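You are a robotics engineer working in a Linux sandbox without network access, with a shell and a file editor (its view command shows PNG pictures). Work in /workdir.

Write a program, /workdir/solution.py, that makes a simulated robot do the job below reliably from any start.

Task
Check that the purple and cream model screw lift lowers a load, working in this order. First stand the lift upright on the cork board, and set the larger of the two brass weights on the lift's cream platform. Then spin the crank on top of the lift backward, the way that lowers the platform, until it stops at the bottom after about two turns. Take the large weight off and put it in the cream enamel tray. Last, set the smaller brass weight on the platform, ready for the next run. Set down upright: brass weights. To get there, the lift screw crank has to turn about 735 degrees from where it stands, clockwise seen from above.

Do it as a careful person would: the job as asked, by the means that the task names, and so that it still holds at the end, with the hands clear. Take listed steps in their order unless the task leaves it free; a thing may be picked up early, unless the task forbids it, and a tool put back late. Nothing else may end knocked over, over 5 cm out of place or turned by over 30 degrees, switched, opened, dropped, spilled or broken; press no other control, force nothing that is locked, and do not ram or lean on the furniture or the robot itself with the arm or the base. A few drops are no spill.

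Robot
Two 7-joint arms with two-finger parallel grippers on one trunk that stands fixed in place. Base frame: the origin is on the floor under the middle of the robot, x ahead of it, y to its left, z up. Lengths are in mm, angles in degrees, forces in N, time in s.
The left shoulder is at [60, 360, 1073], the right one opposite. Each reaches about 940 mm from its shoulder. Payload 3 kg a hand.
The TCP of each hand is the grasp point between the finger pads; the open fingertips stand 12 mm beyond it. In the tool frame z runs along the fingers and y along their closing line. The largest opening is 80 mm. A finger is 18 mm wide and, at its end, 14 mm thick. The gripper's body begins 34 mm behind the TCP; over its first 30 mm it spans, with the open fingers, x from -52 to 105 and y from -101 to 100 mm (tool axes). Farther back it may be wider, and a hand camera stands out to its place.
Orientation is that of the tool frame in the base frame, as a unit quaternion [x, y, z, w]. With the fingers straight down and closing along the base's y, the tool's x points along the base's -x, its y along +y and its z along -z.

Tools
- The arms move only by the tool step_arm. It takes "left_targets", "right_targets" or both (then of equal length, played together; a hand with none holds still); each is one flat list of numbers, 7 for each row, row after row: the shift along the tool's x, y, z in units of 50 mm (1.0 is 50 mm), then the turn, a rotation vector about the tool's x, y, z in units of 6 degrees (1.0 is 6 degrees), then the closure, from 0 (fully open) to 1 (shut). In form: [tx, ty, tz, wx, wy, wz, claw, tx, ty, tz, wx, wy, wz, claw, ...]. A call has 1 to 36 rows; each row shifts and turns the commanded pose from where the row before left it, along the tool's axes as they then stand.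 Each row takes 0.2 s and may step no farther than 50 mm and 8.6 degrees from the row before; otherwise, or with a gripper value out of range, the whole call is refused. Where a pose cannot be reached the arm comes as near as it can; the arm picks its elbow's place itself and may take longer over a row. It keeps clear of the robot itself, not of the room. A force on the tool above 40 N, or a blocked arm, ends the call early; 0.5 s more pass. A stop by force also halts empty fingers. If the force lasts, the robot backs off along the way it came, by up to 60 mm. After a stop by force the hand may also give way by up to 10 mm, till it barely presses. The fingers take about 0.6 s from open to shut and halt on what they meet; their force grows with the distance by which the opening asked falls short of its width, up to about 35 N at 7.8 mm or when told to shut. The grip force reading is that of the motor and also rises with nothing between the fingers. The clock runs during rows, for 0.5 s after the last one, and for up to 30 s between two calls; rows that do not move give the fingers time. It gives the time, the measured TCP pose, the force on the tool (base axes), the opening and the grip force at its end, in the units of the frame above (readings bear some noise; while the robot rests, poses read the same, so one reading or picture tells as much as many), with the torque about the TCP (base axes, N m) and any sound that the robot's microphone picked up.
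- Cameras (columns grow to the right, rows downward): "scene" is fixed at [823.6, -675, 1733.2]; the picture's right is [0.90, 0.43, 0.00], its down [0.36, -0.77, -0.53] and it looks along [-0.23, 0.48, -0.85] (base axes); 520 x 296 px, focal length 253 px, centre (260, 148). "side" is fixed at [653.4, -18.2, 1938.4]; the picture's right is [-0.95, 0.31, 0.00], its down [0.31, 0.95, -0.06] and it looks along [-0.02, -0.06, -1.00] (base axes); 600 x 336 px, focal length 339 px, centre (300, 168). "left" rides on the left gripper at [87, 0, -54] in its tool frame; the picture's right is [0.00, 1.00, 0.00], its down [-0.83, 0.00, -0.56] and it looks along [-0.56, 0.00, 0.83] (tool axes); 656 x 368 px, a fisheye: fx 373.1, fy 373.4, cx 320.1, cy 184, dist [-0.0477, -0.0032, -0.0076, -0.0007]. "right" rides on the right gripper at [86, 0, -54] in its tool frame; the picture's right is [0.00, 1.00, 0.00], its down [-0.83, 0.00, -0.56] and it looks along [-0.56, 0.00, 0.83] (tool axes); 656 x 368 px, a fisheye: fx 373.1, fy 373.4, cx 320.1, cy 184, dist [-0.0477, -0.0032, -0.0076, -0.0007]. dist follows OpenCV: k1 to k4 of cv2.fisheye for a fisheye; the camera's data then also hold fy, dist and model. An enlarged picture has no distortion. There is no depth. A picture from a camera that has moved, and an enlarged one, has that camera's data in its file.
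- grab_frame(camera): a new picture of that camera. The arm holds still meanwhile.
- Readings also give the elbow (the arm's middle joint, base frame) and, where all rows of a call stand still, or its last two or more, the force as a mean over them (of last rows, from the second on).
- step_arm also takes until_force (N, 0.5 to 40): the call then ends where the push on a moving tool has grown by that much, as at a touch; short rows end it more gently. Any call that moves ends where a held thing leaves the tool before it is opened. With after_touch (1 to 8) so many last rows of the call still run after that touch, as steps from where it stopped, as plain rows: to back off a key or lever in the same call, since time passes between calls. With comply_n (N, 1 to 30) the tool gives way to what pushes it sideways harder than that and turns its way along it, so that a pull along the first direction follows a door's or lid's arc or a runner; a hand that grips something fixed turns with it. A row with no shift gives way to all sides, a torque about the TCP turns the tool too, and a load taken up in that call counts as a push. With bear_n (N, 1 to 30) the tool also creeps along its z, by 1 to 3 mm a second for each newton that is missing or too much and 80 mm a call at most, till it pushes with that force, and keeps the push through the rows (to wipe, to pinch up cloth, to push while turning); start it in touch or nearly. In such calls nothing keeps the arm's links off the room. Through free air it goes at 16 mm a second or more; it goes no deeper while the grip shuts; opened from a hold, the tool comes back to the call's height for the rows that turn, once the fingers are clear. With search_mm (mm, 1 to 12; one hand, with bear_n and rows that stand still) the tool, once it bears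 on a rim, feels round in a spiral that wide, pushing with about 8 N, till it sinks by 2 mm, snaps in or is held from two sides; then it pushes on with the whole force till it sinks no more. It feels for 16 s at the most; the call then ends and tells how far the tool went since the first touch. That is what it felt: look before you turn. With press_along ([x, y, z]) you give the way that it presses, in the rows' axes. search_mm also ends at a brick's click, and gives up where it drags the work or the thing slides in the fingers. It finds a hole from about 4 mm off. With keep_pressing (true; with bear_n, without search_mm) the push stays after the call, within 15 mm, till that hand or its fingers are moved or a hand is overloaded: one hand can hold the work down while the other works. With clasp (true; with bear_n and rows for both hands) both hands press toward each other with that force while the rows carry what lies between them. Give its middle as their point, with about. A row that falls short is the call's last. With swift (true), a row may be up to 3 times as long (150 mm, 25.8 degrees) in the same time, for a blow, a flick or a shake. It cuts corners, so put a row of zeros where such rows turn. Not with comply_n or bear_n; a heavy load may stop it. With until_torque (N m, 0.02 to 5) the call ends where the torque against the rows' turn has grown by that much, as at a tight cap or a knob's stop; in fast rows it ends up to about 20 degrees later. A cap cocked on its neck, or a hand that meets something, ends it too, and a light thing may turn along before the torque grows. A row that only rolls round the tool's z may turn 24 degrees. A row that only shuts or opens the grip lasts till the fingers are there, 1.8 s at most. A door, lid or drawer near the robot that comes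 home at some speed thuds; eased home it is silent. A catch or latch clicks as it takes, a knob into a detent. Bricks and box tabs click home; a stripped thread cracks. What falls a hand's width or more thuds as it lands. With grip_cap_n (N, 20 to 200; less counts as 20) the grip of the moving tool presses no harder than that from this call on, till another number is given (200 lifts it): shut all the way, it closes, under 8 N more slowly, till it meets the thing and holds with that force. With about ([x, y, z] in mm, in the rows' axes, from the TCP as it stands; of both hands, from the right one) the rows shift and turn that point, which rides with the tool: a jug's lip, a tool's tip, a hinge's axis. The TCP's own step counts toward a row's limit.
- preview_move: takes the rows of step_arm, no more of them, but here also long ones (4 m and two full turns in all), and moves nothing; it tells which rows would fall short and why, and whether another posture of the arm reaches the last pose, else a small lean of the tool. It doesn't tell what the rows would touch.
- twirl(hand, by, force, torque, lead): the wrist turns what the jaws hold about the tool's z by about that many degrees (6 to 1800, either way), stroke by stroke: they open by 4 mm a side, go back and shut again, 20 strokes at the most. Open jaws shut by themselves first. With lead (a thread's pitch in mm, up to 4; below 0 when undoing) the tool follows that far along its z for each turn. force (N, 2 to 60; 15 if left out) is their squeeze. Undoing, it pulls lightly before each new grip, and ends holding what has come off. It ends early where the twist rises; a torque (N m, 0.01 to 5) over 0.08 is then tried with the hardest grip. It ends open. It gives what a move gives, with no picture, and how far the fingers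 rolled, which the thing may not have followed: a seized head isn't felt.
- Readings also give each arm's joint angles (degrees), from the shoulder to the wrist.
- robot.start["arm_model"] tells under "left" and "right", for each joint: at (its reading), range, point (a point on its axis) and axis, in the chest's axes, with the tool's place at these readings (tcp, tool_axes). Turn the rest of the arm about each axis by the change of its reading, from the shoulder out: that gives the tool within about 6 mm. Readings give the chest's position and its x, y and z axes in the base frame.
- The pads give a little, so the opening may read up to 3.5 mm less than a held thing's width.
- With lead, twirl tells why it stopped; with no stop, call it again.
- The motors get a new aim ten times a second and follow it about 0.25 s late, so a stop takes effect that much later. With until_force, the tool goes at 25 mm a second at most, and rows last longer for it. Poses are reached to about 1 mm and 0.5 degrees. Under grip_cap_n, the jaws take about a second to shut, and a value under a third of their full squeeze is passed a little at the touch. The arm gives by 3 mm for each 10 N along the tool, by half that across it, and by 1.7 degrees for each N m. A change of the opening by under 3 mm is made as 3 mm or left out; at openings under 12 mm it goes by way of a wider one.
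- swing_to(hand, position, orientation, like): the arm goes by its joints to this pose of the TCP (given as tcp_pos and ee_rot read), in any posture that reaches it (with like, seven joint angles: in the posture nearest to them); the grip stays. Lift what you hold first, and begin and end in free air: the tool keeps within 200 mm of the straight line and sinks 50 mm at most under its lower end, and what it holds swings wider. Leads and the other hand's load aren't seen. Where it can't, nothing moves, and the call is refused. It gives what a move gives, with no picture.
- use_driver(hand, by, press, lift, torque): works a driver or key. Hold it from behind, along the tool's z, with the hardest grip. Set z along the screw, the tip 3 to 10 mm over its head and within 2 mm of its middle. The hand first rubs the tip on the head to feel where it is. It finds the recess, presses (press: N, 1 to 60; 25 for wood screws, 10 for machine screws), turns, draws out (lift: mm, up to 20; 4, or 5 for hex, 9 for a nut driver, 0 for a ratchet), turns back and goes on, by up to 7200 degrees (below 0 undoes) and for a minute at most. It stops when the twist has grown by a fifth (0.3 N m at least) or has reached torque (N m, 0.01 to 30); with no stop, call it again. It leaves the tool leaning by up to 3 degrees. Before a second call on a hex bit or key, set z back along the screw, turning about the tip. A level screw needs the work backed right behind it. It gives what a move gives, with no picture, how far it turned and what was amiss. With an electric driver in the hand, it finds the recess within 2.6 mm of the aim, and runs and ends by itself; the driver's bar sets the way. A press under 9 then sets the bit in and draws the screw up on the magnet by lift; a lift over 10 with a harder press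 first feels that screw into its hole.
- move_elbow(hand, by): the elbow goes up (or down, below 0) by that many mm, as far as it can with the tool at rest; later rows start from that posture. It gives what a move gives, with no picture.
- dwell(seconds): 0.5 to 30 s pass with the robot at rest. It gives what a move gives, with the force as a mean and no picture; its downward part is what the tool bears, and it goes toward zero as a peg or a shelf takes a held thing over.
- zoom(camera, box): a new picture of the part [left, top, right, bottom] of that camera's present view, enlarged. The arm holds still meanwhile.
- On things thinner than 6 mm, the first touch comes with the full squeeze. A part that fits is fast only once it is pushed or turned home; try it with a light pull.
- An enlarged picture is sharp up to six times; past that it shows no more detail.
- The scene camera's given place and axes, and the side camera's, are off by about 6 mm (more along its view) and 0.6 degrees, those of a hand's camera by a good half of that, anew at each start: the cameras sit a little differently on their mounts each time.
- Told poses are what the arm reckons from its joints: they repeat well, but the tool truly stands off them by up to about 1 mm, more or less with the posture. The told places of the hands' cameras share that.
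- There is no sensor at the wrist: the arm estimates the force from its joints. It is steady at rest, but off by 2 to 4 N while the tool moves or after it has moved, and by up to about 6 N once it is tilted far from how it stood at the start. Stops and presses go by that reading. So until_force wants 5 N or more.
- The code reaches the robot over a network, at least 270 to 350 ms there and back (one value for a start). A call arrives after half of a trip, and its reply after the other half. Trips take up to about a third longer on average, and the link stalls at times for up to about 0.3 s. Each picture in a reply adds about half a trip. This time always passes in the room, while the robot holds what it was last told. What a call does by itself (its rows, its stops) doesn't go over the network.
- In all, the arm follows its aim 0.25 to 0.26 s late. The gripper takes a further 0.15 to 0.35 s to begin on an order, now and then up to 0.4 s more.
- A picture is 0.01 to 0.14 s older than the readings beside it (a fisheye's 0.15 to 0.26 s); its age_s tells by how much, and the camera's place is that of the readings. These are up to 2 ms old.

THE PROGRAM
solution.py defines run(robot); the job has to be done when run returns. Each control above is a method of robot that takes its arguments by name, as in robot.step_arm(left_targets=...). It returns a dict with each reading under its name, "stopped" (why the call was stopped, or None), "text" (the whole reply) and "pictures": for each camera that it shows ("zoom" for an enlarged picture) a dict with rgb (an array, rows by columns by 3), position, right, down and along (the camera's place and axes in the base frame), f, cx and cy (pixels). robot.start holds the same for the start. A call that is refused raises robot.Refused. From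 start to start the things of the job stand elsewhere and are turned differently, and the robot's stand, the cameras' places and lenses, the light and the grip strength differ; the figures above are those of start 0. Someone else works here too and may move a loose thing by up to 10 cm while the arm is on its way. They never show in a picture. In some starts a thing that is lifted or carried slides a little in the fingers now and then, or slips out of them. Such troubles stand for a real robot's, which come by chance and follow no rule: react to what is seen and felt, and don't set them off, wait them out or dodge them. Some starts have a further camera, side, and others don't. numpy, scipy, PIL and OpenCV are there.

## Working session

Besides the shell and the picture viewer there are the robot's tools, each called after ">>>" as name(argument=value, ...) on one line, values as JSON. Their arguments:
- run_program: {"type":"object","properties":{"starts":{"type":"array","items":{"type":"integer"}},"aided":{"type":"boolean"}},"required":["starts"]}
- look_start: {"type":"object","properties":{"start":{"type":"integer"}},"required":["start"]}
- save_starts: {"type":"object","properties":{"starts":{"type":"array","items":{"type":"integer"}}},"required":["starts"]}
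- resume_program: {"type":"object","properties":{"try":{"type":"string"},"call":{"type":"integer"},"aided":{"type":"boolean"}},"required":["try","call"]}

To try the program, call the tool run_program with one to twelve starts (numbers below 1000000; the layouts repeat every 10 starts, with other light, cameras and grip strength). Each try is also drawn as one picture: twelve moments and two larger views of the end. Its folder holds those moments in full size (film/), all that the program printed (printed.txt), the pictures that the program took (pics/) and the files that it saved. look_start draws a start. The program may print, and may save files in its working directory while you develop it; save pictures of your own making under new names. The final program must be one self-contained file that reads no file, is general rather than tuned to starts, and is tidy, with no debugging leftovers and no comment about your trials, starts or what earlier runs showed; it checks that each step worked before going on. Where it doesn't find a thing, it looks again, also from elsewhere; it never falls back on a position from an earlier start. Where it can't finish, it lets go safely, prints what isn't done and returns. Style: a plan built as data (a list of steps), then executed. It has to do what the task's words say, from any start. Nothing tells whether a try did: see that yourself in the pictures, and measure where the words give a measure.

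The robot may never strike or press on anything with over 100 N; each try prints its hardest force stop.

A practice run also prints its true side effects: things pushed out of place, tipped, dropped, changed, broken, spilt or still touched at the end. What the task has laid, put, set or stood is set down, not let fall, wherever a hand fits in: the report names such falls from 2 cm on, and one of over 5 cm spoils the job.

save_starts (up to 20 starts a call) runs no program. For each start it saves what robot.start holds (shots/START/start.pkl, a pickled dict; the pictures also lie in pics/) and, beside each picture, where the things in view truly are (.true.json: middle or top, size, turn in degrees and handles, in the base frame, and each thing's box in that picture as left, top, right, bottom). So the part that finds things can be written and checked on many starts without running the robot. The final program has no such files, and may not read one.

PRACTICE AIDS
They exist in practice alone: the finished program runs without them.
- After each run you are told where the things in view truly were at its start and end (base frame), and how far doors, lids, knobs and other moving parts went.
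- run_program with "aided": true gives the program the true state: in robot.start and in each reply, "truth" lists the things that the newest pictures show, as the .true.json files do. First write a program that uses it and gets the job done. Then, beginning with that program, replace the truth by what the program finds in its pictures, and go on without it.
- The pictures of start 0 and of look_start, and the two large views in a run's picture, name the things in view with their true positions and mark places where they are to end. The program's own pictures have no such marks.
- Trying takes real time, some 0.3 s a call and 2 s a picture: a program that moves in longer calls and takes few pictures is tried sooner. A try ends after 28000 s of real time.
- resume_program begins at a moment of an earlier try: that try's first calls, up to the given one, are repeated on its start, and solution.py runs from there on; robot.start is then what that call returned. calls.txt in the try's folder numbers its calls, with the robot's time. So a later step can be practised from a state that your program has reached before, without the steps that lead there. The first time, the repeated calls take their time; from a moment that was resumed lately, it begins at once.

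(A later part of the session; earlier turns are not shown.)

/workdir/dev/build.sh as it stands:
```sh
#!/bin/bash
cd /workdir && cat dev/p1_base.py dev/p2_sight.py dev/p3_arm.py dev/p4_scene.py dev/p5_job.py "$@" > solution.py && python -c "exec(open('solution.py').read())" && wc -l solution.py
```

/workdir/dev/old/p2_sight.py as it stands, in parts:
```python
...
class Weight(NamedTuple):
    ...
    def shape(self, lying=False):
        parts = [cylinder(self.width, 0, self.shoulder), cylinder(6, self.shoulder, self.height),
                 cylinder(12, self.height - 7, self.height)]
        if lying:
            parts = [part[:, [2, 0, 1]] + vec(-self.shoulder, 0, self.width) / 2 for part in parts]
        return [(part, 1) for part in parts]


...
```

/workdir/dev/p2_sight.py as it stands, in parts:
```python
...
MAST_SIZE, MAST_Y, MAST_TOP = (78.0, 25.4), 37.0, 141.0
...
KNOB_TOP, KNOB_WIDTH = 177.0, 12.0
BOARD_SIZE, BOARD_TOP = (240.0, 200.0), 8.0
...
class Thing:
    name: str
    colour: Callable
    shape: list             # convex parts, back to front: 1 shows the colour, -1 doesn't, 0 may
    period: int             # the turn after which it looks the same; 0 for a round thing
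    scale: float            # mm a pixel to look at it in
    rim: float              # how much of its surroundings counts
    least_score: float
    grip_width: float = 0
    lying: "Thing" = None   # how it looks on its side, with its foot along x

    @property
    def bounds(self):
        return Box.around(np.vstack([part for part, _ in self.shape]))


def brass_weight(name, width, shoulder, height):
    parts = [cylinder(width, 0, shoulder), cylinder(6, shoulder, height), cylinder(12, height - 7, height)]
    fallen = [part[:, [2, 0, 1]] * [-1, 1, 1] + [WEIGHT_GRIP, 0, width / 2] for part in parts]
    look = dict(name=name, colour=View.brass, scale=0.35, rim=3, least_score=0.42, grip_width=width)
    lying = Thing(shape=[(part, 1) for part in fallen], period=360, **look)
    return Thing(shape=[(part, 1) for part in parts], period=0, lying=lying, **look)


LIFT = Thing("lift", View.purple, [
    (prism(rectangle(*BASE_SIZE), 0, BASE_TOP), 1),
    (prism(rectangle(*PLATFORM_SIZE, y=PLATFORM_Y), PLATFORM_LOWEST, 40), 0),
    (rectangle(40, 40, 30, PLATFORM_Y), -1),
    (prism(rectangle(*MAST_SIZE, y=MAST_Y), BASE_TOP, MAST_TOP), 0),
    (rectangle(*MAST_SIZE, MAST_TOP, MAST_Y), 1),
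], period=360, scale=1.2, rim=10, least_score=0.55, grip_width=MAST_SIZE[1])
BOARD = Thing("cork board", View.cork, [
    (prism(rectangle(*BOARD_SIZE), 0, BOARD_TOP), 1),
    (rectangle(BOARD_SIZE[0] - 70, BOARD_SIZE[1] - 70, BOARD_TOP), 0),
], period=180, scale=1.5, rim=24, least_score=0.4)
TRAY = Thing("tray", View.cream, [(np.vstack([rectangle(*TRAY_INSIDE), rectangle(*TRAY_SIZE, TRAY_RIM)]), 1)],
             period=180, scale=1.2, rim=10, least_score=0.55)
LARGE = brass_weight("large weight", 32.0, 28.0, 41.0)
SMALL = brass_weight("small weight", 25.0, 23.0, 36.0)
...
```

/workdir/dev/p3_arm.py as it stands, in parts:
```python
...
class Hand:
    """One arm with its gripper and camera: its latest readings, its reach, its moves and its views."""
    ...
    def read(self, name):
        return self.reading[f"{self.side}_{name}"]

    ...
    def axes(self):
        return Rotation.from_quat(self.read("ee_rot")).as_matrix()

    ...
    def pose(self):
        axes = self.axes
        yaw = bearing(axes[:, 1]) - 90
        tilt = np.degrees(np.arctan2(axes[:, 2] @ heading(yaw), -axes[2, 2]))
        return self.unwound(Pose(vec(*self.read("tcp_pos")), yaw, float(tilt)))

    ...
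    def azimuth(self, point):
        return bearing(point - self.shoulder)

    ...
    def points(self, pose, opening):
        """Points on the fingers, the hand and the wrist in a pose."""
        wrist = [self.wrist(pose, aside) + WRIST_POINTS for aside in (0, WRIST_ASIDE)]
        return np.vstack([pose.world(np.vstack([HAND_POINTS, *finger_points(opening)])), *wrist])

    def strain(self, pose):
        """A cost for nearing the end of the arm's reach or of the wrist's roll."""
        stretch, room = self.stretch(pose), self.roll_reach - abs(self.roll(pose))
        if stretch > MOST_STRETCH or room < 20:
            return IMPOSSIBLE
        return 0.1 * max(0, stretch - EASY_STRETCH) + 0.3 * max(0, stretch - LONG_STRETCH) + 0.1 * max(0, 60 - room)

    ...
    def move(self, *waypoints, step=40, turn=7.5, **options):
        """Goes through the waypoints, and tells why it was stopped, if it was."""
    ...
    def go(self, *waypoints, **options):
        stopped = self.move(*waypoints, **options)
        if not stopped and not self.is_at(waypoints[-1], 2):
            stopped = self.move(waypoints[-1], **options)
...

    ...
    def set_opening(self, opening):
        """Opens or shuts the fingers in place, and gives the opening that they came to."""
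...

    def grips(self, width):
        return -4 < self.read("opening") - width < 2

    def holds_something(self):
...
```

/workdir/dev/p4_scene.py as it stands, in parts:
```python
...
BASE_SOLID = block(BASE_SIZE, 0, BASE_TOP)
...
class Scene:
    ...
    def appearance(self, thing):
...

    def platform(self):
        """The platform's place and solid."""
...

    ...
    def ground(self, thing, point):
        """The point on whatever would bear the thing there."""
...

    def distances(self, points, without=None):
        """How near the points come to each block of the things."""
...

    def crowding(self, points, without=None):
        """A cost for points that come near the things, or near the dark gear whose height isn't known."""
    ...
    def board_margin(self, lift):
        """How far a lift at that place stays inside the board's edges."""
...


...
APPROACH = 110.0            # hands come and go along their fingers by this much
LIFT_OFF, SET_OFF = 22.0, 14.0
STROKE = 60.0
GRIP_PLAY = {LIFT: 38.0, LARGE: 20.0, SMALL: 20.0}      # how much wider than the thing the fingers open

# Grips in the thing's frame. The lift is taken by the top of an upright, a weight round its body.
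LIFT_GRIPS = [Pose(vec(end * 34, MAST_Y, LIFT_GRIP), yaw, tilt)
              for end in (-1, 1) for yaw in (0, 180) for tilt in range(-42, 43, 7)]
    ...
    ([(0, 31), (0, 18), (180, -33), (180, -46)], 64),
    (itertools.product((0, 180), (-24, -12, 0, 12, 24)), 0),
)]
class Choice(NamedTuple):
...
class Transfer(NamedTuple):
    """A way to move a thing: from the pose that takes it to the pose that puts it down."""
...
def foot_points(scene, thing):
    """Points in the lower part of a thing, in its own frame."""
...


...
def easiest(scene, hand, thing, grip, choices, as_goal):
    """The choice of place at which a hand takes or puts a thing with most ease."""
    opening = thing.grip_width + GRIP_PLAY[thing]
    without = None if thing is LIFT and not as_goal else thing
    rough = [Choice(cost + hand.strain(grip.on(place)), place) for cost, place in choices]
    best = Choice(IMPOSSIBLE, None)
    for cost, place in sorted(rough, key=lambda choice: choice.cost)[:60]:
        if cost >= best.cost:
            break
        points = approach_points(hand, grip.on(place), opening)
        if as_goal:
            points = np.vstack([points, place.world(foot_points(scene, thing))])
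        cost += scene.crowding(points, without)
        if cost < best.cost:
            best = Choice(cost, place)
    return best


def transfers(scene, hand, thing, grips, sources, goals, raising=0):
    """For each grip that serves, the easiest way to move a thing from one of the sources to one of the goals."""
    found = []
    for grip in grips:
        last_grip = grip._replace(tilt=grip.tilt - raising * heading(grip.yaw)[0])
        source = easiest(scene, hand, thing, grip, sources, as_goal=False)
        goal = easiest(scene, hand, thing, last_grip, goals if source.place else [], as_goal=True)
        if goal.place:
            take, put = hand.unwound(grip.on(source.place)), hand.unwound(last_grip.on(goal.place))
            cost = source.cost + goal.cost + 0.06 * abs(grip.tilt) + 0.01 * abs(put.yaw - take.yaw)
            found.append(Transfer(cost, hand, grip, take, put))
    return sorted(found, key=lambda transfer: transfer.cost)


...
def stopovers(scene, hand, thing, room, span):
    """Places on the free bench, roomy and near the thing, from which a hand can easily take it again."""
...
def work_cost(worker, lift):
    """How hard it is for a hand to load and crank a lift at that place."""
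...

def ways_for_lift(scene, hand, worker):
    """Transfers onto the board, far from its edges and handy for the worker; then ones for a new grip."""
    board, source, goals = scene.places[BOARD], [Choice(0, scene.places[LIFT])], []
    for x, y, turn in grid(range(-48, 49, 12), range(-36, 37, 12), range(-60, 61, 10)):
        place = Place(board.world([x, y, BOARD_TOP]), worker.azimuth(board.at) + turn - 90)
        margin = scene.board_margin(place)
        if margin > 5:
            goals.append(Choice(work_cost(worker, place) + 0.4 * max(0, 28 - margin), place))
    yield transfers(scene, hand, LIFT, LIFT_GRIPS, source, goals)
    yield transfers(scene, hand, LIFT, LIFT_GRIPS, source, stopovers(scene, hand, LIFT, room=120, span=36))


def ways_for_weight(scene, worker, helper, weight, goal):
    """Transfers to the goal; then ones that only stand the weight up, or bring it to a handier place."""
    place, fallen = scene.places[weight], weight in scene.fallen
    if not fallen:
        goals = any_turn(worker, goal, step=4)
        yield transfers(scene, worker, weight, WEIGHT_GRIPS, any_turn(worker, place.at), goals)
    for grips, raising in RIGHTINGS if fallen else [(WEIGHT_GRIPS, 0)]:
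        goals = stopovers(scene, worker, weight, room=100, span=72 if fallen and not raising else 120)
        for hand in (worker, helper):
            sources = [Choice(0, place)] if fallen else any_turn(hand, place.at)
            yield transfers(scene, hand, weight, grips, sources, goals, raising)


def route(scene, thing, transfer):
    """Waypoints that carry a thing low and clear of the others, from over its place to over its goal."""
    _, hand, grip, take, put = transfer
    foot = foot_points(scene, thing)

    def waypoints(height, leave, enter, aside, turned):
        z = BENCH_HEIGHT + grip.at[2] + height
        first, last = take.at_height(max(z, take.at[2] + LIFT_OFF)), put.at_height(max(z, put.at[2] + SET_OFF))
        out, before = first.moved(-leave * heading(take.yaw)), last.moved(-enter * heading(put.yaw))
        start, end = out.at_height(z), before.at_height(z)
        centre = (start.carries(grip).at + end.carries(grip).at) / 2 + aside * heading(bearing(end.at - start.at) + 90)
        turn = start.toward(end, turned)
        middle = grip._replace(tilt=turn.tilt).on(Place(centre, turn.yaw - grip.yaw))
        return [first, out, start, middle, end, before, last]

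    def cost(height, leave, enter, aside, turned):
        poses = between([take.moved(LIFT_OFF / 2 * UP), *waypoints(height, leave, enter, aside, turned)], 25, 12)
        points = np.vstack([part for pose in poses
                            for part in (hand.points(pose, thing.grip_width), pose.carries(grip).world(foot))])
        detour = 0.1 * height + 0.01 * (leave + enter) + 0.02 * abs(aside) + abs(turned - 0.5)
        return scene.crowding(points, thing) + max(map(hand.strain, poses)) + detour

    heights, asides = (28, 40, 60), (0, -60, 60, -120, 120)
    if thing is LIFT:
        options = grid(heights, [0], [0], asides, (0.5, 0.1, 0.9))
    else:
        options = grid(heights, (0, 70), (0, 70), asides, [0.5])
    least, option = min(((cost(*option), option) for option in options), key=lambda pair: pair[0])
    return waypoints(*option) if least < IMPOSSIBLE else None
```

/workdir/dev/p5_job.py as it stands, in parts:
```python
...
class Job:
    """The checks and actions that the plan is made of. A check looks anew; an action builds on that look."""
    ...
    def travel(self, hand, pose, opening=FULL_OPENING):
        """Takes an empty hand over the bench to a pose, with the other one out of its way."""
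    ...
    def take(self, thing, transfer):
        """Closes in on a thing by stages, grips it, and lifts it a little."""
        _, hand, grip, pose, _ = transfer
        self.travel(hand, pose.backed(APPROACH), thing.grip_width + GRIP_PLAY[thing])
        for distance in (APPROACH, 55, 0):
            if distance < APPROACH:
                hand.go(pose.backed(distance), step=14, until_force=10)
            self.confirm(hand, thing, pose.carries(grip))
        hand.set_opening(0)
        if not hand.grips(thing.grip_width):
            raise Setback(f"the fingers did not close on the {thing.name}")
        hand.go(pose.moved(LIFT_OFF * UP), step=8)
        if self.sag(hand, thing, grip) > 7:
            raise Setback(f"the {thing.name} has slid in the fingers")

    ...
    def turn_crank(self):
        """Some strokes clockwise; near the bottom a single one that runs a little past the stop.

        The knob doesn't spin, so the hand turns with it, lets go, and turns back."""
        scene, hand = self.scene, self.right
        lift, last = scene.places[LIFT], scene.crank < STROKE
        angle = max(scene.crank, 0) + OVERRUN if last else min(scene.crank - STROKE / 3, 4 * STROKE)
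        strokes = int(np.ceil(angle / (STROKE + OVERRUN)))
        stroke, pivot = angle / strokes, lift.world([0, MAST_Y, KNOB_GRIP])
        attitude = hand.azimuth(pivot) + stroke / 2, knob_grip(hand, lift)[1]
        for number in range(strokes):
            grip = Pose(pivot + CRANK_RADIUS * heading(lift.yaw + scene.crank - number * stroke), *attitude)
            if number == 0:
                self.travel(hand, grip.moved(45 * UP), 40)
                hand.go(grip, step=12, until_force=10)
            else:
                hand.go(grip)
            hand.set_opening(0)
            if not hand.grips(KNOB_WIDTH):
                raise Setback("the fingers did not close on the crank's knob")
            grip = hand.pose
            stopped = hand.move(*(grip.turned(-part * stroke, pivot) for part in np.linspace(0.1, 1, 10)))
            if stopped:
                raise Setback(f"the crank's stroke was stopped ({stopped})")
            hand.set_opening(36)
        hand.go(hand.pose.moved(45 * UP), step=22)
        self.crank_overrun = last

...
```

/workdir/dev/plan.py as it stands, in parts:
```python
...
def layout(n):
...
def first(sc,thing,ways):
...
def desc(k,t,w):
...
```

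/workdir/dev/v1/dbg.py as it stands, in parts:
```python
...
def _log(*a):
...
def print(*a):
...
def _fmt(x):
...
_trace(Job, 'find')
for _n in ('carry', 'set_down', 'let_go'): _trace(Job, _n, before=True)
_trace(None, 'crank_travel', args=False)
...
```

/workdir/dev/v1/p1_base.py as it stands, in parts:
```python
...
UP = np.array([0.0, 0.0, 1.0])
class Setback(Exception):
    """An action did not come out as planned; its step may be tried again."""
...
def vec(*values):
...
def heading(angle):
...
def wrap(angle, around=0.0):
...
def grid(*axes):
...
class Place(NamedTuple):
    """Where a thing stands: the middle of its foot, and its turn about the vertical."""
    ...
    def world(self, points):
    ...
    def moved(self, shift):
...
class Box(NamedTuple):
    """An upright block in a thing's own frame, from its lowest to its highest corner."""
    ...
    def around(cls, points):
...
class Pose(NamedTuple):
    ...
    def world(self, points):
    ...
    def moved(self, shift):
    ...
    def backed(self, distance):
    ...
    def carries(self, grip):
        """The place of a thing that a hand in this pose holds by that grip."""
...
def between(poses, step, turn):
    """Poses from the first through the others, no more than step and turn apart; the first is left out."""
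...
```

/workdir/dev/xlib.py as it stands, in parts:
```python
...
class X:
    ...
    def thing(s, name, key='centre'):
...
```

```bash
cd /workdir; python - <<'EOF'
p='dev/p4_scene.py'; s=open(p).read()
a='''        detour = 0.1 * height + 0.01 * (leave + enter) + 0.02 * abs(aside) + abs(turned - 0.5)
        return scene.crowding(points, thing) + max(map(hand.strain, poses)) + detour
'''
b='''        detour = 0.01 * (leave + enter) + 0.02 * abs(aside) + abs(turned - 0.5)
        return scene.crowding(points, thing) + max(map(hand.strain, poses)) + (height / 20) ** 2 + detour
'''
assert a in s; s=s.replace(a,b)
a='0.4 * max(0, 28 - margin)'; assert a in s; s=s.replace(a,'0.025 * max(0, 32 - margin) ** 2')
open(p,'w').write(s)
EOF
cat > dev/t23.py <<'EOF'
exec(open('/workdir/dev/plan.py').read())
def one(seed):
    rng=np.random.default_rng(seed); n=seed%10; job,sc=layout(n); t0=time.time()
    p=sc.places[LIFT]
    for _ in range(100):
        q=Place(p.at+vec(*rng.uniform(-70,70,2),0),rng.uniform(-180,180))
        if sc.distances(q.world(BASE_SOLID.points(10)),LIFT).min()>8: break
    sc.places[LIFT]=q; o=[f"{seed} {q.at[:2].round()} y{q.yaw:.0f}:"]
    for _ in range(4):
        k,t,w=first(sc,LIFT,ways_for_lift(sc,job.left,job.right)); o.append(desc(k,t,w))
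        if t is None: break
        goal=sc.places[LIFT]=t.put.carries(t.grip)
        if k==0: o.append(f"m{sc.board_margin(goal):.0f} work{work_cost(job.right,goal):.0f}"); break
        o.append(f"at{goal.at[:2]} y{goal.yaw:.0f} |")
    return ' '.join(o)
from multiprocessing import Pool
with Pool(2) as p: r=p.map(one,range(60))
print(*[x for x in r if '|' in x or 'NONE' in x or float(x.split(' c')[1].split()[0])>33],sep='\n')
EOF
OMP_NUM_THREADS=1 python dev/t23.py
```

```text
2 [627.  62.] y113: 0l c46 t-35>-35 y-67>-192 s671/686 h28 l0 e0 m20 work24
4 [824. 254.] y171: 0l c70 t-7>-7 y-189>-4 s693/700 h28 l0 e0 m9 work21
12 [625. 153.] y-112: 0l c39 t42>42 y-112>-22 s581/683 h28 l0 e0 m14 work17
22 [641.  48.] y-148: 0l c50 t35>35 y-148>-12 s694/686 h28 l0 e0 m20 work24
32 [612. 100.] y-44: 0l c39 t42>42 y-44>-22 s405/683 h28 l0 e0 m14 work17
42 [698.  81.] y129: 0l c64 t-21>-21 y-51>-192 s698/689 h28 l0 e0 m8 work23
52 [676. 100.] y7: 0l c39 t42>42 y7>-22 s437/683 h28 l0 e0 m14 work17
54 [723. 255.] y-151: 0l c37 t14>14 y-151>-14 s675/667 h28 l0 e0 m15 work15
```

```bash
cd /workdir; python - <<'EOF'
p='dev/p4_scene.py'; s=open(p).read()
a=s[s.index('def ways_for_lift'):s.index('def ways_for_weight')]
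b='''def ways_for_lift(scene, hand, worker):
    """Transfers onto the board, far from its edges and handy for the worker.

    Where those are awkward, ones that turn the lift for a better grip come before them."""
    lift, board, goals = scene.places[LIFT], scene.places[BOARD], []
    for x, y, turn in grid(range(-48, 49, 12), range(-36, 37, 12), range(-60, 61, 10)):
        place = Place(board.world([x, y, BOARD_TOP]), worker.azimuth(board.at) + turn - 90)
        margin = scene.board_margin(place)
        if margin > 5:
            goals.append(Choice(work_cost(worker, place) + 0.025 * max(0, 32 - margin) ** 2, place))
    direct = transfers(scene, hand, LIFT, LIFT_GRIPS, [Choice(0, lift)], goals)
    well_turned = abs(wrap(lift.yaw - hand.azimuth(lift.at))) < 45
    yield [transfer for transfer in direct if well_turned or transfer.cost < AWKWARD]
    yield transfers(scene, hand, LIFT, LIFT_GRIPS, [Choice(0, lift)], stopovers(scene, hand, LIFT, room=120, span=36))
    yield direct


'''
s=s.replace(a,b).replace('STROKE = 60.0\n','STROKE = 60.0\nAWKWARD = 45.0\n')
open(p,'w').write(s)
EOF
cat > dev/t24.py <<'EOF'
exec(open('/workdir/dev/plan.py').read())
def one(seed):
    rng=np.random.default_rng(seed); n=seed%10; job,sc=layout(n); t0=time.time()
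    k,t,w=first(sc,LIFT,ways_for_lift(sc,job.left,job.right)); sc.places[LIFT]=t.put.carries(t.grip)
    case=seed//10%3; wt=SMALL if case==2 else LARGE; plat=sc.platform()[0].world([0,-4,0]); tray=sc.places[TRAY].at+3*UP
    if case: sc.crank=0; plat=sc.platform()[0].world([0,-4,0])
    if case==2: sc.places[LARGE]=Place(tray)
    a,gp=(plat,tray) if case==1 else (sc.places[wt].at,plat)
    if rng.random()<0.8: sc.fallen={wt}
    for _ in range(300):
        at=sc.ground(wt,a+(gp-a)*rng.random()+vec(*rng.normal(0,35,2),0)); q=Place(at,rng.uniform(-180,180))
        lo,hi=sc.appearance(wt).bounds; pts=q.world(Box(lo+1*UP,hi).points(5))
        if sc.distances(pts,wt).min()>0.5 and all(abs(sc.ground(wt,q.world([x,0,0]))[2]-at[2])<1 for x in (-8,14)): break
    sc.places[wt]=q; o=[f"{seed} {wt.name[0]}{'L' if sc.fallen else 'S'} {q.at.round()} y{q.yaw:.0f} d{np.sort(sc.distances(q.world(foot_points(sc,wt))+6*UP,wt))[:2].round()}:"]
    for _ in range(5):
        lying=bool(sc.fallen); k,t,w=first(sc,wt,ways_for_weight(sc,job.right,job.left,wt,gp)); o.append(desc(k,t,w))
        if t is None or k==0 and not lying: break
        sc.places[wt]=t.put.carries(t.grip)
        if abs(t.put.tilt-t.take.tilt)>1: sc.fallen=set()
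        o.append('|')
    return ' '.join(x.split(' s')[0] if i else x for i,x in enumerate(o))
from multiprocessing import Pool
with Pool(2) as p: r=p.map(one,range(int(sys.argv[1]),int(sys.argv[2])))
print(*r,sep='\n')
EOF
OMP_NUM_THREADS=1 python dev/t24.py 0 60
```

```text
0 lL [ 655. -293.  760.] y113 d[ 27. 100.]: 0r c6 t31>-46 y113>-36 | 0r c12 t27>27 y0>69
1 lL [ 659. -258.  760.] y18 d[24. 53.]: 0r c4 t31>-46 y18>3 | 0r c12 t27>27 y3>80
2 lL [ 792. -317.  760.] y36 d[49. 49.]: 2r c11 t18>-46 y36>77 | 0r c16 t27>27 y5>33
3 lL [ 662. -394.  760.] y-146 d[44. 44.]: 4r c3 t0>0 y34>138 | 0r c3 t31>-46 y-42>-3 | 0r c12 t27>27 y-3>87
4 lS [729. -63. 768.] y39 d[2. 9.]: 0r c20 t27>27 y12>18
5 lS [ 660. -130.  760.] y-162 d[11. 46.]: 0r c14 t27>27 y9>83
6 lL [ 569. -210.  760.] y63 d[ 57. 101.]: 0r c5 t31>-46 y63>-35 | 0r c10 t27>27 y13>18
7 lL [ 726. -211.  760.] y-167 d[11. 49.]: NONE
8 lL [ 701. -337.  760.] y-88 d[21. 57.]: 2r c16 t18>-46 y-88>-75 | 0r c10 t27>27 y21>27
9 lS [ 604. -197.  760.] y78 d[91. 91.]: 0r c9 t27>27 y17>22
10 lS [ 718. -139.  781.] y-27 d[1. 9.]: 0r c31 t22>22 y139>-7
11 lL [ 880. -303.  763.] y62 d[1. 9.]: NONE
12 lL [ 793. -245.  760.] y143 d[ 2. 68.]: NONE
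13 lS [ 787. -256.  763.] y-152 d[8. 9.]: NONE
14 lS [ 672. -265.  760.] y51 d[68. 68.]: 0r c6 t0>0 y9>10
15 lL [ 631. -384.  763.] y26 d[ 9. 11.]: NONE
16 lL [ 698. -175.  760.] y97 d[15. 49.]: 0r c7 t31>-46 y97>-49 | 0r c8 t0>0 y11>-52
17 lS [ 694. -246.  760.] y85 d[53. 63.]: 0r c7 t0>0 y10>15
18 lL [ 855. -301.  763.] y169 d[2. 9.]: NONE
19 lL [ 748. -331.  763.] y-68 d[1. 9.]: NONE
20 sL [681.  39. 760.] y70 d[19. 68.]: 5l c4 t0>0 y-110>-144 | 3l c7 t18>-46 y36>60 | 0r c14 t27>27 y12>69
21 sL [ 693. -178.  768.] y-21 d[ 9. 44.]: 0r c12 t31>-46 y-21>3 | 0r c14 t27>27 y3>80
22 sL [ 699. -113.  760.] y-15 d[30. 51.]: 0r c10 t31>-46 y-15>125 | 0r c17 t27>27 y29>33
23 sL [ 610. -165.  760.] y55 d[ 8. 61.]: 0r c11 t31>-46 y55>14 | 0r c13 t27>27 y14>87
24 sL [642.   9. 760.] y23 d[44. 68.]: 0r c6 t31>-46 y23>106 | 0r c12 t27>27 y34>18
25 sL [ 537. -113.  760.] y-179 d[129. 156.]: 0r c4 t31>-46 y181>27 | 0r c16 t27>27 y27>83
26 sL [678. -51. 768.] y113 d[ 9. 16.]: NONE
27 sL [ 731. -169.  768.] y91 d[9. 9.]: 0r c18 t31>-46 y91>127 | 0r c14 t27>27 y-5>85
28 sS [ 709. -267.  760.] y12 d[ 3. 47.]: 0r c13 t27>27 y44>27
29 sL [651.  14. 760.] y-172 d[41. 64.]: 2r c13 t18>-46 y188>97 | 0r c11 t27>27 y25>22
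30 lL [ 607. -267.  760.] y102 d[14. 90.]: 0r c7 t31>-46 y102>3 | 0r c12 t27>27 y3>69
31 lS [ 635. -426.  760.] y64 d[158. 176.]: 0r c13 t27>27 y-7>80
32 lL [ 794. -196.  768.] y36 d[ 9. 18.]: 0r c18 t31>-46 y36>77 | 0r c16 t27>27 y5>33
33 lL [ 681. -229.  760.] y32 d[38. 38.]: 0r c8 t31>-46 y32>11 | 0r c12 t27>27 y23>87
34 lL [796.  -3. 806.] y94 d[4. 9.]: NONE
35 lL [ 563. -134.  760.] y146 d[65. 98.]: 0r c4 t31>-46 y146>19 | 0r c14 t27>27 y19>83
36 lL [ 656. -199.  760.] y66 d[39. 50.]: 0r c6 t31>-46 y66>-49 | 0r c11 t27>27 y-13>18
37 lL [ 668. -232.  760.] y-114 d[29. 68.]: 2r c11 t-33>31 y66>157 | 0r c12 t27>27 y13>85
38 lL [ 729. -352.  760.] y-22 d[27. 27.]: 0r c12 t31>-46 y-22>-75 | 0r c10 t27>27 y21>27
39 lL [ 717. -193.  760.] y29 d[24. 24.]: 0r c12 t31>-46 y29>-37 | 0r c9 t27>27 y23>22
40 lL [ 739. -329.  760.] y69 d[34. 34.]: 0r c12 t31>-46 y69>-36 | 0r c7 t14>14 y0>-7
41 lS [ 813. -212.  760.] y-58 d[14. 18.]: 0r c20 t14>14 y83>3
42 lL [ 725. -445.  763.] y-134 d[ 9. 17.]: 2r c40 t-33>31 y46>-55 | 0r c8 t0>0 y5>-63
43 lL [ 750. -161.  760.] y-80 d[16. 38.]: 2r c17 t-33>31 y100>147 | 0r c7 t0>0 y3>-19
44 lL [ 717. -260.  760.] y158 d[96. 96.]: 0r c10 t31>-46 y158>92 | 0r c6 t0>0 y8>10
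45 lL [ 722. -218.  760.] y4 d[50. 98.]: 0r c5 t31>-46 y4>37 | 0r c6 t0>0 y13>-2
46 lS [ 668. -287.  760.] y83 d[35. 35.]: 0r c9 t0>0 y-29>-52
47 lL [ 686. -214.  760.] y5 d[19. 59.]: NONE
48 lL [ 871. -316.  763.] y98 d[ 9. 22.]: NONE
49 lL [ 779. -235.  760.] y-173 d[ 8. 10.]: NONE
50 sL [705. -23. 768.] y-35 d[ 9. 18.]: NONE
51 sS [ 740. -160.  768.] y103 d[ 9. 15.]: 0r c21 t27>27 y76>80
52 sL [ 789. -111.  781.] y18 d[3. 9.]: 4r c20 t24>24 y18>35 | 0r c7 t31>-46 y35>143 | 0r c17 t27>27 y35>33
53 sL [ 657. -107.  768.] y-142 d[3. 9.]: NONE
54 sL [745.  71. 768.] y-149 d[7. 9.]: NONE
55 sS [650. -91. 760.] y32 d[18. 44.]: 0r c16 t27>27 y12>83
56 sL [566. -80. 760.] y-54 d[ 81. 128.]: 0r c6 t-46>31 y126>145 | 0r c11 t27>27 y25>18
57 sL [546. -65. 760.] y-75 d[ 72. 102.]: 0r c7 t-46>31 y105>116 | 0r c14 t27>27 y32>85
58 sL [ 716. -331.  760.] y-122 d[39. 39.]: 4r c4 t0>0 y58>141 | 0r c5 t-46>31 y141>115 | 0r c12 t27>27 y-5>27
59 sL [659. -33. 760.] y-143 d[39. 57.]: 2r c12 t18>-46 y217>97 | 0r c11 t27>27 y25>22
```

```bash
cd /workdir; cat > dev/ed.py <<'EOF'
def edit(p, pairs):
    p='/workdir/dev/'+p; s=open(p).read()
    for a,b in pairs:
        assert s.count(a)==1, (p, s.count(a), a)
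        s=s.replace(a,b)
    open(p,'w').write(s)
def part(p,a,b):
    s=open('/workdir/dev/'+p).read(); i=s.index(a); return s[i:s.index(b,i)]
EOF
python - <<'EOF'
exec(open('/workdir/dev/ed.py').read())
edit('p2_sight.py', [
('''    grip_width: float = 0
''','''    grip_width: float = 0
    grip_play: float = 0    # how much wider the fingers open to take it
'''),
('''        return Box.around(np.vstack([part for part, _ in self.shape]))
''','''        return Box.around(np.vstack([part for part, _ in self.shape]))

    def width_in(self, grip):
        """How wide it is between the fingers; only a lying weight may be taken from sides that differ."""
        if grip.yaw % 180 == 0:
            return self.grip_width
        return 2 * max(np.abs(part @ grip.axes[:, 1]).max() for part, _ in self.shape)
'''),
('period=360, **look)','period=360, grip_play=12, **look)'),
('period=0, lying=lying, **look)','period=0, grip_play=20, lying=lying, **look)'),
('grip_width=MAST_SIZE[1])','grip_width=MAST_SIZE[1], grip_play=38)'),
])
edit('p3_arm.py', [
('''    def grips(self, width):
        return -4 < self.read("opening") - width < 2
''','''    def grips(self, least, most):
        return least - 4 < self.read("opening") < most + 2
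'''),])
edit('p4_scene.py', [
('''GRIP_PLAY = {LIFT: 38.0, LARGE: 20.0, SMALL: 20.0}      # how much wider than the thing the fingers open
''',''),
('(itertools.product((0, 180), (-24, -12, 0, 12, 24)), 0)','(itertools.product(range(0, 360, 15), (0, 14, 27)), 0)'),
('''    opening = thing.grip_width + GRIP_PLAY[thing]
    without''','''    opening = scene.appearance(thing).width_in(grip) + scene.appearance(thing).grip_play
    without'''),
('''            cost = source.cost + goal.cost + 0.06 * abs(grip.tilt) + 0.01 * abs(put.yaw - take.yaw)
            found.append(Transfer(cost, hand, grip, take, put))''','''            skew = 0.06 * abs(grip.tilt) + 6 * abs(heading(2 * grip.yaw)[1]) + 0.01 * abs(put.yaw - take.yaw)
            found.append(Transfer(source.cost + goal.cost + skew, hand, grip, take, put))'''),
('''    foot = foot_points(scene, thing)

''','''    foot, width = foot_points(scene, thing), scene.appearance(thing).width_in(grip)

'''),
('hand.points(pose, thing.grip_width)','hand.points(pose, width)'),
])
edit('p5_job.py', [
('''        self.travel(hand, pose.backed(APPROACH), thing.grip_width + GRIP_PLAY[thing])
''','''        shape = self.scene.appearance(thing)
        self.travel(hand, pose.backed(APPROACH), shape.width_in(grip) + shape.grip_play)
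'''),
('hand.grips(thing.grip_width)','hand.grips(shape.grip_width, shape.width_in(grip))'),
('hand.grips(KNOB_WIDTH)','hand.grips(KNOB_WIDTH, KNOB_WIDTH)'),
])
EOF
OMP_NUM_THREADS=1 timeout 570 python dev/t24.py 0 60 > tmp/o.txt; grep -c . tmp/o.txt; grep "NONE\|[45][rl] c" tmp/o.txt
```

```text
60
3 lL [ 662. -394.  760.] y-146 d[44. 44.]: 4r c2 t0>0 y-56>84 | 0r c3 t31>-46 y-6>-3 | 0r c12 t27>27 y-3>87
7 lL [ 726. -211.  760.] y-167 d[11. 49.]: 4r c7 t0>0 y103>-47 | 2r c15 t18>-46 y43>127 | 0r c13 t27>27 y-5>85
11 lL [ 880. -303.  763.] y62 d[1. 9.]: 4r c29 t14>14 y17>-48 | 0r c5 t31>-46 y-3>69 | 0r c9 t22>22 y-3>3
12 lL [ 793. -245.  760.] y143 d[ 2. 68.]: 4r c15 t0>0 y83>-55 | 0r c8 t31>-46 y5>77 | 0r c8 t0>0 y5>-63
13 lS [ 787. -256.  763.] y-152 d[8. 9.]: NONE
15 lL [ 631. -384.  763.] y26 d[ 9. 11.]: NONE
18 lL [ 855. -301.  763.] y169 d[2. 9.]: 4r c37 t14>14 y-71>117 | 0r c11 t31>-46 y-3>67 | 0r c15 t14>14 y-5>-53
19 lL [ 748. -331.  763.] y-68 d[1. 9.]: 4r c17 t0>0 y-23>58 | 0r c4 t31>-46 y13>-8 | 0r c6 t0>0 y16>3
20 sL [681.  39. 760.] y70 d[19. 68.]: 4r c23 t14>14 y55>21 | 3l c7 t18>-46 y36>60 | 0r c14 t27>27 y12>69
26 sL [678. -51. 768.] y113 d[ 9. 16.]: 4r c10 t0>0 y23>-38 | 0r c3 t31>-46 y52>-8 | 0r c11 t27>27 y16>18
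34 lL [796.  -3. 806.] y94 d[4. 9.]: NONE
47 lL [ 686. -214.  760.] y5 d[19. 59.]: 4r c4 t0>0 y95>97 | 0r c10 t31>-46 y7>127 | 0r c7 t0>0 y7>15
48 lL [ 871. -316.  763.] y98 d[ 9. 22.]: 4r c41 t27>27 y-52>147 | 2r c4 t-33>31 y117>115 | 0r c15 t14>14 y-5>-53
49 lL [ 779. -235.  760.] y-173 d[ 8. 10.]: 4r c12 t0>0 y82>-44 | 0r c4 t31>-46 y61>-8 | 0r c6 t0>0 y16>3
50 sL [705. -23. 768.] y-35 d[ 9. 18.]: 5l c19 t27>27 y-110>-39 | 3l c7 t18>-46 y36>60 | 0r c14 t27>27 y12>69
52 sL [ 789. -111.  781.] y18 d[3. 9.]: 4r c21 t14>14 y-12>5 | 0r c7 t31>-46 y35>143 | 0r c17 t27>27 y35>33
53 sL [ 657. -107.  768.] y-142 d[3. 9.]: 4r c19 t0>0 y83>167 | 0r c4 t-46>31 y122>158 | 0r c13 t27>27 y14>87
54 sL [745.  71. 768.] y-149 d[7. 9.]: 5l c16 t0>0 y-74>-177 | 0r c4 t31>-46 y108>120 | 0r c12 t27>27 y36>18
58 sL [ 716. -331.  760.] y-122 d[39. 39.]: 4r c4 t0>0 y-32>87 | 0r c5 t31>-46 y-3>67 | 0r c12 t27>27 y-5>27
```

```bash
cd /workdir; cat > dev/inj.py <<'EOF'


# ======== dev injector: MODE is set by the build
_rng = np.random.default_rng(); _done = set()
_go = Hand.go
_carry = Job.carry
def _inject(job, thing, transfer, waypoints, tip):
    _, hand, grip, take, put = transfer
    job.take(thing, transfer)
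    path = between([hand.pose, *waypoints], 16, 5); sc = job.scene
    ks = list(range(2, len(path)))
    if thing is LIFT:
        ks = [k for k in ks if -110 < sc.board_margin(path[k].carries(grip)) < -55] or ks
    if tip:
        ks = [k for k in ks if all(sc.crowding(hand.points(path[k]._replace(tilt=t), 50), thing) < 20 and hand.strain(path[k]._replace(tilt=t)) < 8 for t in (0, -20, -45))] or ks[:1]
        near = [k for k in ks if sc.distances(path[k].at - 35 * UP, thing).min() < 45]
        ks = near or ks
    k = int(_rng.choice(ks)); hand.go(*path[:k + 1], step=17, turn=6)
    if tip: hand.go(hand.pose._replace(tilt=grip.tilt - 72))
    _log('INJECT', _fmt(hand.pose), tip)
    hand.set_opening(thing.grip_width + 14); hand.robot.dwell(seconds=1.0)
    hand.move(hand.pose.moved(12 * UP)); hand.move(hand.pose.backed(40)); hand.set_opening(0)
    sc.places[thing] = path[k].carries(grip)
    raise Setback('injected drop')
def _carry2(job, thing, transfer, waypoints):
    key = (thing.name, job.scene.crank < 100)
    what = INJECT.get(key)
    if what and key not in _done:
        try: _inject(job, thing, transfer, waypoints, what == 'tip')
        except Setback as e:
            if 'injected' in str(e): _done.add(key)
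            raise
    return _carry(job, thing, transfer, waypoints)
Job.carry = _carry2
EOF
cat > dev/cfg.py <<'EOF'
INJECT = {('lift', False): 'drop', ('large weight', False): 'tip', ('large weight', True): 'tip', ('small weight', True): 'tip'}
EOF
sed -i "s/for _n in ('carry', 'set_down', 'let_go')/for _n in ('carry', 'let_go')/" dev/dbg.py; dev/build.sh dev/dbg.py dev/inj.py dev/cfg.py
```

```text
1457 solution.py
```

>>> run_program(starts=[100,102,104,107], aided=true)

```text
start 100: the program ran to its end; ended at 679 s after 362 calls; force stops 0; side effects: weight tipped; large brass weight was let fall 3 cm into its place; picture: runs/008_start100/film.png
truly, at the start (base frame, mm): model screw lift middle [710.0, 232.0, 831.0], turned -76.0 degrees; cork work board top [672.0, -121.0, 768.0], turned 75.0 degrees; large brass weight middle [619.0, -361.0, 780.0], turned 65.0 degrees; lift deck top [699.0, 229.0, 798.0], turned -76.0 degrees; lift screw crank middle [753.0, 229.0, 878.0], turned to 734.8 degrees (shut 0.0, open 2160.0); enamel parts tray top [808.0, -458.0, 763.0], turned -84.0 degrees; small brass weight middle [716.0, 86.0, 778.0], turned -66.0 degrees; cork work board middle [672.0, -121.0, 764.0], turned 76.0 degrees; lift platform middle [723.0, 235.0, 797.0], slid to 16.3 (shut 0.0, open 49.0); enamel parts tray middle [808.0, -458.0, 772.0], turned -82.0 degrees
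truly, at the end (base frame, mm): model screw lift middle [676.0, -113.0, 839.0], turned -25.0 degrees; cork work board top [673.0, -122.0, 768.0], turned 75.0 degrees; large brass weight middle [736.0, -273.0, 776.0], turned 163.0 degrees; lift deck top [671.0, -123.0, 790.0], turned -25.0 degrees; lift screw crank middle [704.0, -85.0, 886.0], turned to 3.8 degrees (shut 0.0, open 2160.0); enamel parts tray top [808.0, -458.0, 763.0], turned -84.0 degrees; small brass weight middle [716.0, 86.0, 778.0], turned -66.0 degrees
truly, parts that move: lift screw crank turns from 0 (shut) to 2160 (open) degrees: 734.8 at the start, -0 to 734.8 on the way, 3.8 at the end; lift platform slides from 0 (shut) to 49 (open) mm: 16.3 at the start, -0 to 16.3 on the way, 0.1 at the end; electric motor reversing lever turns from 0 (shut) to 28 (open) degrees: 0 at the start, 0 to 0 on the way, 0 at the end; outer terminal nut turns from 0 (shut) to 360 (open) degrees: -0 at the start, -0 to -0 on the way, -0 at the end; outer terminal nut neck slides from 0 (shut) to 1 (open) mm: 0 at the start, 0 to 0 on the way, 0 at the end; electric motor shaft turns from 0 (shut) to 360 (open) degrees: 0 at the start, 0 to 0 on the way, 0 at the end; inner terminal nut turns from 0 (shut) to 360 (open) degrees: 0 at the start, 0 to 0 on the way, 0 at the end; inner terminal nut neck slides from 0 (shut) to 1 (open) mm: 0 at the start, 0 to 0 on the way, 0 at the end
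Setback in 'stand the lift on the cork board': injected drop
Setback in 'set the large weight on the platform': injected drop
Setback in 'set the large weight on the platform': the right hand did not arrive (out of reach)
Setback in 'set the large weight on the platform': the right hand did not arrive (out of reach)
Setback in 'set the large weight on the platform': the right hand did not arrive (out of reach)
Setback in 'set the large weight on the platform': the right hand did not arrive (out of reach)
Setback in 'set the large weight on the platform': the fingers did not close on the large weight
Setback in 'set the large weight on the platform': the large weight is no longer where it was
Setback in 'put the large weight in the tray': injected drop
Setback in 'put the large weight in the tray': the right hand did not arrive (out of reach)
Setback in 'put the large weight in the tray': the right hand did not arrive (out of reach)
Setback in 'put the large weight in the tray': the right hand did not arrive (out of reach)
Setback in 'put the large weight in the tray': the right hand did not arrive (out of reach)
Setback in 'put the large weight in the tray': the right hand did not arrive (stopped in row 4 (right hand): the arm was blocked (forearm on something outside); the commanded pose is now the measured one)
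Setback in 'put the large weight in the tray': the right hand did not arrive (stopped in row 4 (right hand): the arm was blocked (forearm on something outside); the commanded pose is now the measured one)
Setback in 'put the large weight in the tray': the right hand did not arrive (stopped in row 4 (right hand): the arm was blocked (forearm on something outside); the commanded pose is now the measured one)
Setback in 'put the large weight in the tray': the right hand did not arrive (stopped in row 4 (right hand): the arm was blocked; the commanded pose is now the measured one)
Setback in 'put the large weight in the tray': the right hand did not arrive (stopped in row 4 (right hand): the arm was blocked (forearm on something outside); the commanded pose is now the measured one)
Not done: put the large weight in the tray; see that the lift is still on the board; set the small weight on the platform

start 102: the program ran to its end; ended at 862 s after 444 calls; force stops 0; side effects: none; picture: runs/008_start102/film.png
truly, at the start (base frame, mm): model screw lift middle [660.0, 90.0, 831.0], turned -87.0 degrees; cork work board top [850.0, -100.0, 768.0], turned -91.0 degrees; large brass weight middle [791.0, -277.0, 780.0], turned -164.0 degrees; lift deck top [649.0, 89.0, 798.0], turned -87.0 degrees; lift screw crank middle [701.0, 79.0, 878.0], turned to 734.8 degrees (shut 0.0, open 2160.0); enamel parts tray top [717.0, -442.0, 763.0], turned -3.0 degrees; small brass weight middle [720.0, -83.0, 778.0], turned -60.0 degrees; enamel parts tray middle [717.0, -442.0, 772.0], turned -1.0 degrees; lift platform middle [673.0, 91.0, 797.0], slid to 16.3 (shut 0.0, open 49.0)
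truly, at the end (base frame, mm): model screw lift middle [768.0, 47.0, 835.0], turned -68.0 degrees; cork work board top [850.0, -100.0, 768.0], turned -91.0 degrees; large brass weight middle [791.0, -277.0, 780.0], turned -164.0 degrees; lift deck top [759.0, 41.0, 802.0], turned -68.0 degrees; lift screw crank middle [808.0, 53.0, 883.0], turned to 727.9 degrees (shut 0.0, open 2160.0); enamel parts tray top [717.0, -442.0, 763.0], turned -3.0 degrees; small brass weight middle [720.0, -83.0, 778.0], turned -60.0 degrees; enamel parts tray middle [717.0, -442.0, 772.0], turned -1.0 degrees
truly, parts that move: lift screw crank turns from 0 (shut) to 2160 (open) degrees: 734.8 at the start, 727.9 to 734.8 on the way, 727.9 at the end; lift platform slides from 0 (shut) to 49 (open) mm: 16.3 at the start, 16.2 to 16.3 on the way, 16.2 at the end; electric motor shaft turns from 0 (shut) to 360 (open) degrees: 0 at the start, 0 to 0 on the way, 0 at the end; electric motor reversing lever turns from 0 (shut) to 28 (open) degrees: 0 at the start, 0 to 0 on the way, 0 at the end; outer terminal nut neck slides from 0 (shut) to 1 (open) mm: 0 at the start, 0 to 0 on the way, 0 at the end; outer terminal nut turns from 0 (shut) to 360 (open) degrees: -0 at the start, -0 to -0 on the way, -0 at the end; inner terminal nut neck slides from 0 (shut) to 1 (open) mm: 0 at the start, 0 to 0 on the way, 0 at the end; nickel motor brake lever turns from 0 (shut) to 20 (open) degrees: -0 at the start, -0 to -0 on the way, -0 at the end
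Setback in 'stand the lift on the cork board': the lift is no longer where it was
Setback in 'stand the lift on the cork board': injected drop
Setback in 'stand the lift on the cork board': the left hand did not arrive (out of reach)
Setback in 'stand the lift on the cork board': the left hand did not arrive (out of reach)
Setback in 'stand the lift on the cork board': the left hand did not arrive (out of reach)
Setback in 'stand the lift on the cork board': the left hand did not arrive (out of reach)
Setback in 'stand the lift on the cork board': the left hand did not arrive (out of reach)
Setback in 'stand the lift on the cork board': the left hand did not arrive (out of reach)
Setback in 'stand the lift on the cork board': the left hand did not arrive (out of reach)
Setback in 'stand the lift on the cork board': the lift is not to be seen
Setback in 'stand the lift on the cork board': the left hand did not arrive (out of reach)
Not done: stand the lift on the cork board; set the large weight on the platform; crank the platform down to its stop; put the large weight in the tray; see that the lift is still on the board; set the small weight on the platform

start 104: the program ran to its end; ended at 410 s after 233 calls; force stops 0; side effects: none; picture: runs/008_start104/film.png
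truly, at the start (base frame, mm): model screw lift middle [762.0, 252.0, 831.0], turned -19.0 degrees; cork work board top [808.0, 2.0, 768.0], turned -85.0 degrees; large brass weight middle [554.0, -161.0, 780.0], turned 54.0 degrees; lift deck top [758.0, 241.0, 798.0], turned -19.0 degrees; lift screw crank middle [788.0, 286.0, 878.0], turned to 734.8 degrees (shut 0.0, open 2160.0); enamel parts tray top [630.0, -424.0, 763.0], turned 126.0 degrees; small brass weight middle [614.0, 37.0, 778.0], turned 155.0 degrees; enamel parts tray middle [630.0, -424.0, 772.0], turned 128.0 degrees; lift platform middle [766.0, 264.0, 797.0], slid to 16.3 (shut 0.0, open 49.0); cork work board middle [808.0, 2.0, 764.0], turned -84.0 degrees
truly, at the end (base frame, mm): model screw lift middle [793.0, -9.0, 839.0], turned -75.0 degrees; cork work board top [808.0, 2.0, 768.0], turned -85.0 degrees; large brass weight middle [572.0, -149.0, 780.0], turned -172.0 degrees; lift deck top [783.0, -12.0, 806.0], turned -75.0 degrees; lift screw crank middle [835.0, -11.0, 886.0], turned to 729.4 degrees (shut 0.0, open 2160.0); enamel parts tray top [630.0, -424.0, 763.0], turned 126.0 degrees; small brass weight middle [614.0, 37.0, 778.0], turned 155.0 degrees; lift platform middle [806.0, -5.0, 805.0], slid to 16.2 (shut 0.0, open 49.0); cork work board middle [808.0, 2.0, 764.0], turned -84.0 degrees; enamel parts tray middle [630.0, -424.0, 772.0], turned 128.0 degrees; smooth black clockwork motor winding square middle [983.0, 82.0, 796.0], turned to 0.0 degrees (shut 0.0, open -360.0); smooth black clockwork motor middle [996.0, 91.0, 798.0], turned -25.0 degrees; smooth black clockwork motor drive shaft middle [1013.0, 82.0, 830.0], turned to 0.0 degrees (shut 0.0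, open 360.0)
truly, parts that move: lift screw crank turns from 0 (shut) to 2160 (open) degrees: 734.8 at the start, 729.4 to 734.8 on the way, 729.4 at the end; lift platform slides from 0 (shut) to 49 (open) mm: 16.3 at the start, 16.2 to 16.3 on the way, 16.2 at the end; electric motor reversing lever turns from 0 (shut) to 28 (open) degrees: 0 at the start, 0 to 0 on the way, 0 at the end; nickel motor reversing lever turns from 0 (shut) to 24 (open) degrees: -0 at the start, -0 to -0 on the way, -0 at the end; nickel motor brake lever turns from 0 (shut) to 20 (open) degrees: -0 at the start, -0 to -0 on the way, -0 at the end; outer terminal nut turns from 0 (shut) to 360 (open) degrees: -0 at the start, -0 to -0 on the way, -0 at the end; outer terminal nut neck slides from 0 (shut) to 1 (open) mm: 0 at the start, 0 to 0 on the way, 0 at the end; electric motor shaft turns from 0 (shut) to 360 (open) degrees: 0 at the start, 0 to 0 on the way, 0 at the end
Setback in 'stand the lift on the cork board': injected drop
Setback in 'stand the lift on the cork board': the lift is not to be seen
Setback in 'set the large weight on the platform': injected drop
Setback in 'set the large weight on the platform': the right hand did not arrive (out of reach)
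Setback in 'set the large weight on the platform': the right hand did not arrive (out of reach)
Setback in 'set the large weight on the platform': the right hand did not arrive (out of reach)
Setback in 'set the large weight on the platform': the right hand did not arrive (out of reach)
Setback in 'set the large weight on the platform': the right hand did not arrive (out of reach)
Setback in 'set the large weight on the platform': the large weight has slid in the fingers
Setback in 'set the large weight on the platform': the large weight did not come to rest where it should
Setback in 'set the large weight on the platform': the right hand did not arrive (out of reach)
Setback in 'set the large weight on the platform': the right hand did not arrive (out of reach)
Not done: set the large weight on the platform; crank the platform down to its stop; put the large weight in the tray; see that the lift is still on the board; set the small weight on the platform

start 107: the program ran to its end; ended at 275 s after 154 calls; force stops 0; side effects: weight tipped; large brass weight was let fall 3 cm into its place; picture: runs/008_start107/film.png
truly, at the start (base frame, mm): model screw lift middle [653.0, 229.0, 831.0], turned -65.0 degrees; cork work board top [736.0, -59.0, 768.0], turned 86.0 degrees; large brass weight middle [777.0, -244.0, 780.0], turned -37.0 degrees; lift deck top [643.0, 224.0, 798.0], turned -65.0 degrees; lift screw crank middle [695.0, 234.0, 878.0], turned to 734.8 degrees (shut 0.0, open 2160.0); enamel parts tray top [667.0, -409.0, 763.0], turned -50.0 degrees; small brass weight middle [560.0, -42.0, 778.0], turned -88.0 degrees; lift platform middle [665.0, 234.0, 797.0], slid to 16.3 (shut 0.0, open 49.0); cork work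 board middle [736.0, -59.0, 764.0], turned 87.0 degrees; enamel parts tray middle [667.0, -409.0, 772.0], turned -48.0 degrees
truly, at the end (base frame, mm): model screw lift middle [755.0, -13.0, 839.0], turned 17.0 degrees; cork work board top [737.0, -59.0, 768.0], turned 86.0 degrees; large brass weight middle [781.0, -239.0, 776.0], turned -91.0 degrees; lift deck top [759.0, -24.0, 806.0], turned 17.0 degrees; lift screw crank middle [753.0, 34.0, 886.0], turned to 757.4 degrees (shut 0.0, open 2160.0); enamel parts tray top [667.0, -409.0, 763.0], turned -50.0 degrees; small brass weight middle [560.0, -42.0, 778.0], turned -88.0 degrees; enamel parts tray middle [667.0, -409.0, 772.0], turned -48.0 degrees
truly, parts that move: lift screw crank turns from 0 (shut) to 2160 (open) degrees: 734.8 at the start, 732.8 to 764.7 on the way, 757.4 at the end; lift platform slides from 0 (shut) to 49 (open) mm: 16.3 at the start, 16.3 to 17 on the way, 16.8 at the end; electric motor reversing lever turns from 0 (shut) to 28 (open) degrees: 0 at the start, 0 to 0 on the way, 0 at the end; outer terminal nut turns from 0 (shut) to 360 (open) degrees: -0 at the start, -0 to -0 on the way, -0 at the end; outer terminal nut neck slides from 0 (shut) to 1 (open) mm: 0 at the start, 0 to 0 on the way, 0 at the end; electric motor shaft turns from 0 (shut) to 360 (open) degrees: 0 at the start, 0 to 0 on the way, 0 at the end; inner terminal nut turns from 0 (shut) to 360 (open) degrees: 0 at the start, 0 to 0 on the way, 0 at the end; smooth black clockwork motor drive shaft turns from 0 (shut) to 360 (open) degrees: 0 at the start, 0 to 0 on the way, 0 at the end
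Setback in 'stand the lift on the cork board': injected drop
Setback in 'set the large weight on the platform': the right hand did not arrive (out of reach)
Setback in 'set the large weight on the platform': the right hand did not arrive (out of reach)
Setback in 'set the large weight on the platform': the right hand did not arrive (out of reach)
Setback in 'set the large weight on the platform': the right hand did not arrive (out of reach)
Setback in 'set the large weight on the platform': the right hand did not arrive (out of reach)
Setback in 'set the large weight on the platform': the right hand did not arrive (out of reach)
Setback in 'set the large weight on the platform': the right hand did not arrive (out of reach)
Setback in 'set the large weight on the platform': the right hand did not arrive (stopped in row 9 (right hand): the arm was blocked; the commanded pose is now the measured one)
Setback in 'set the large weight on the platform': the right hand did not arrive (out of reach)
Setback in 'set the large weight on the platform': the right hand did not arrive (out of reach)
Not done: set the large weight on the platform; crank the platform down to its stop; put the large weight in the tray; see that the lift is still on the board; set the small weight on the platform
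```

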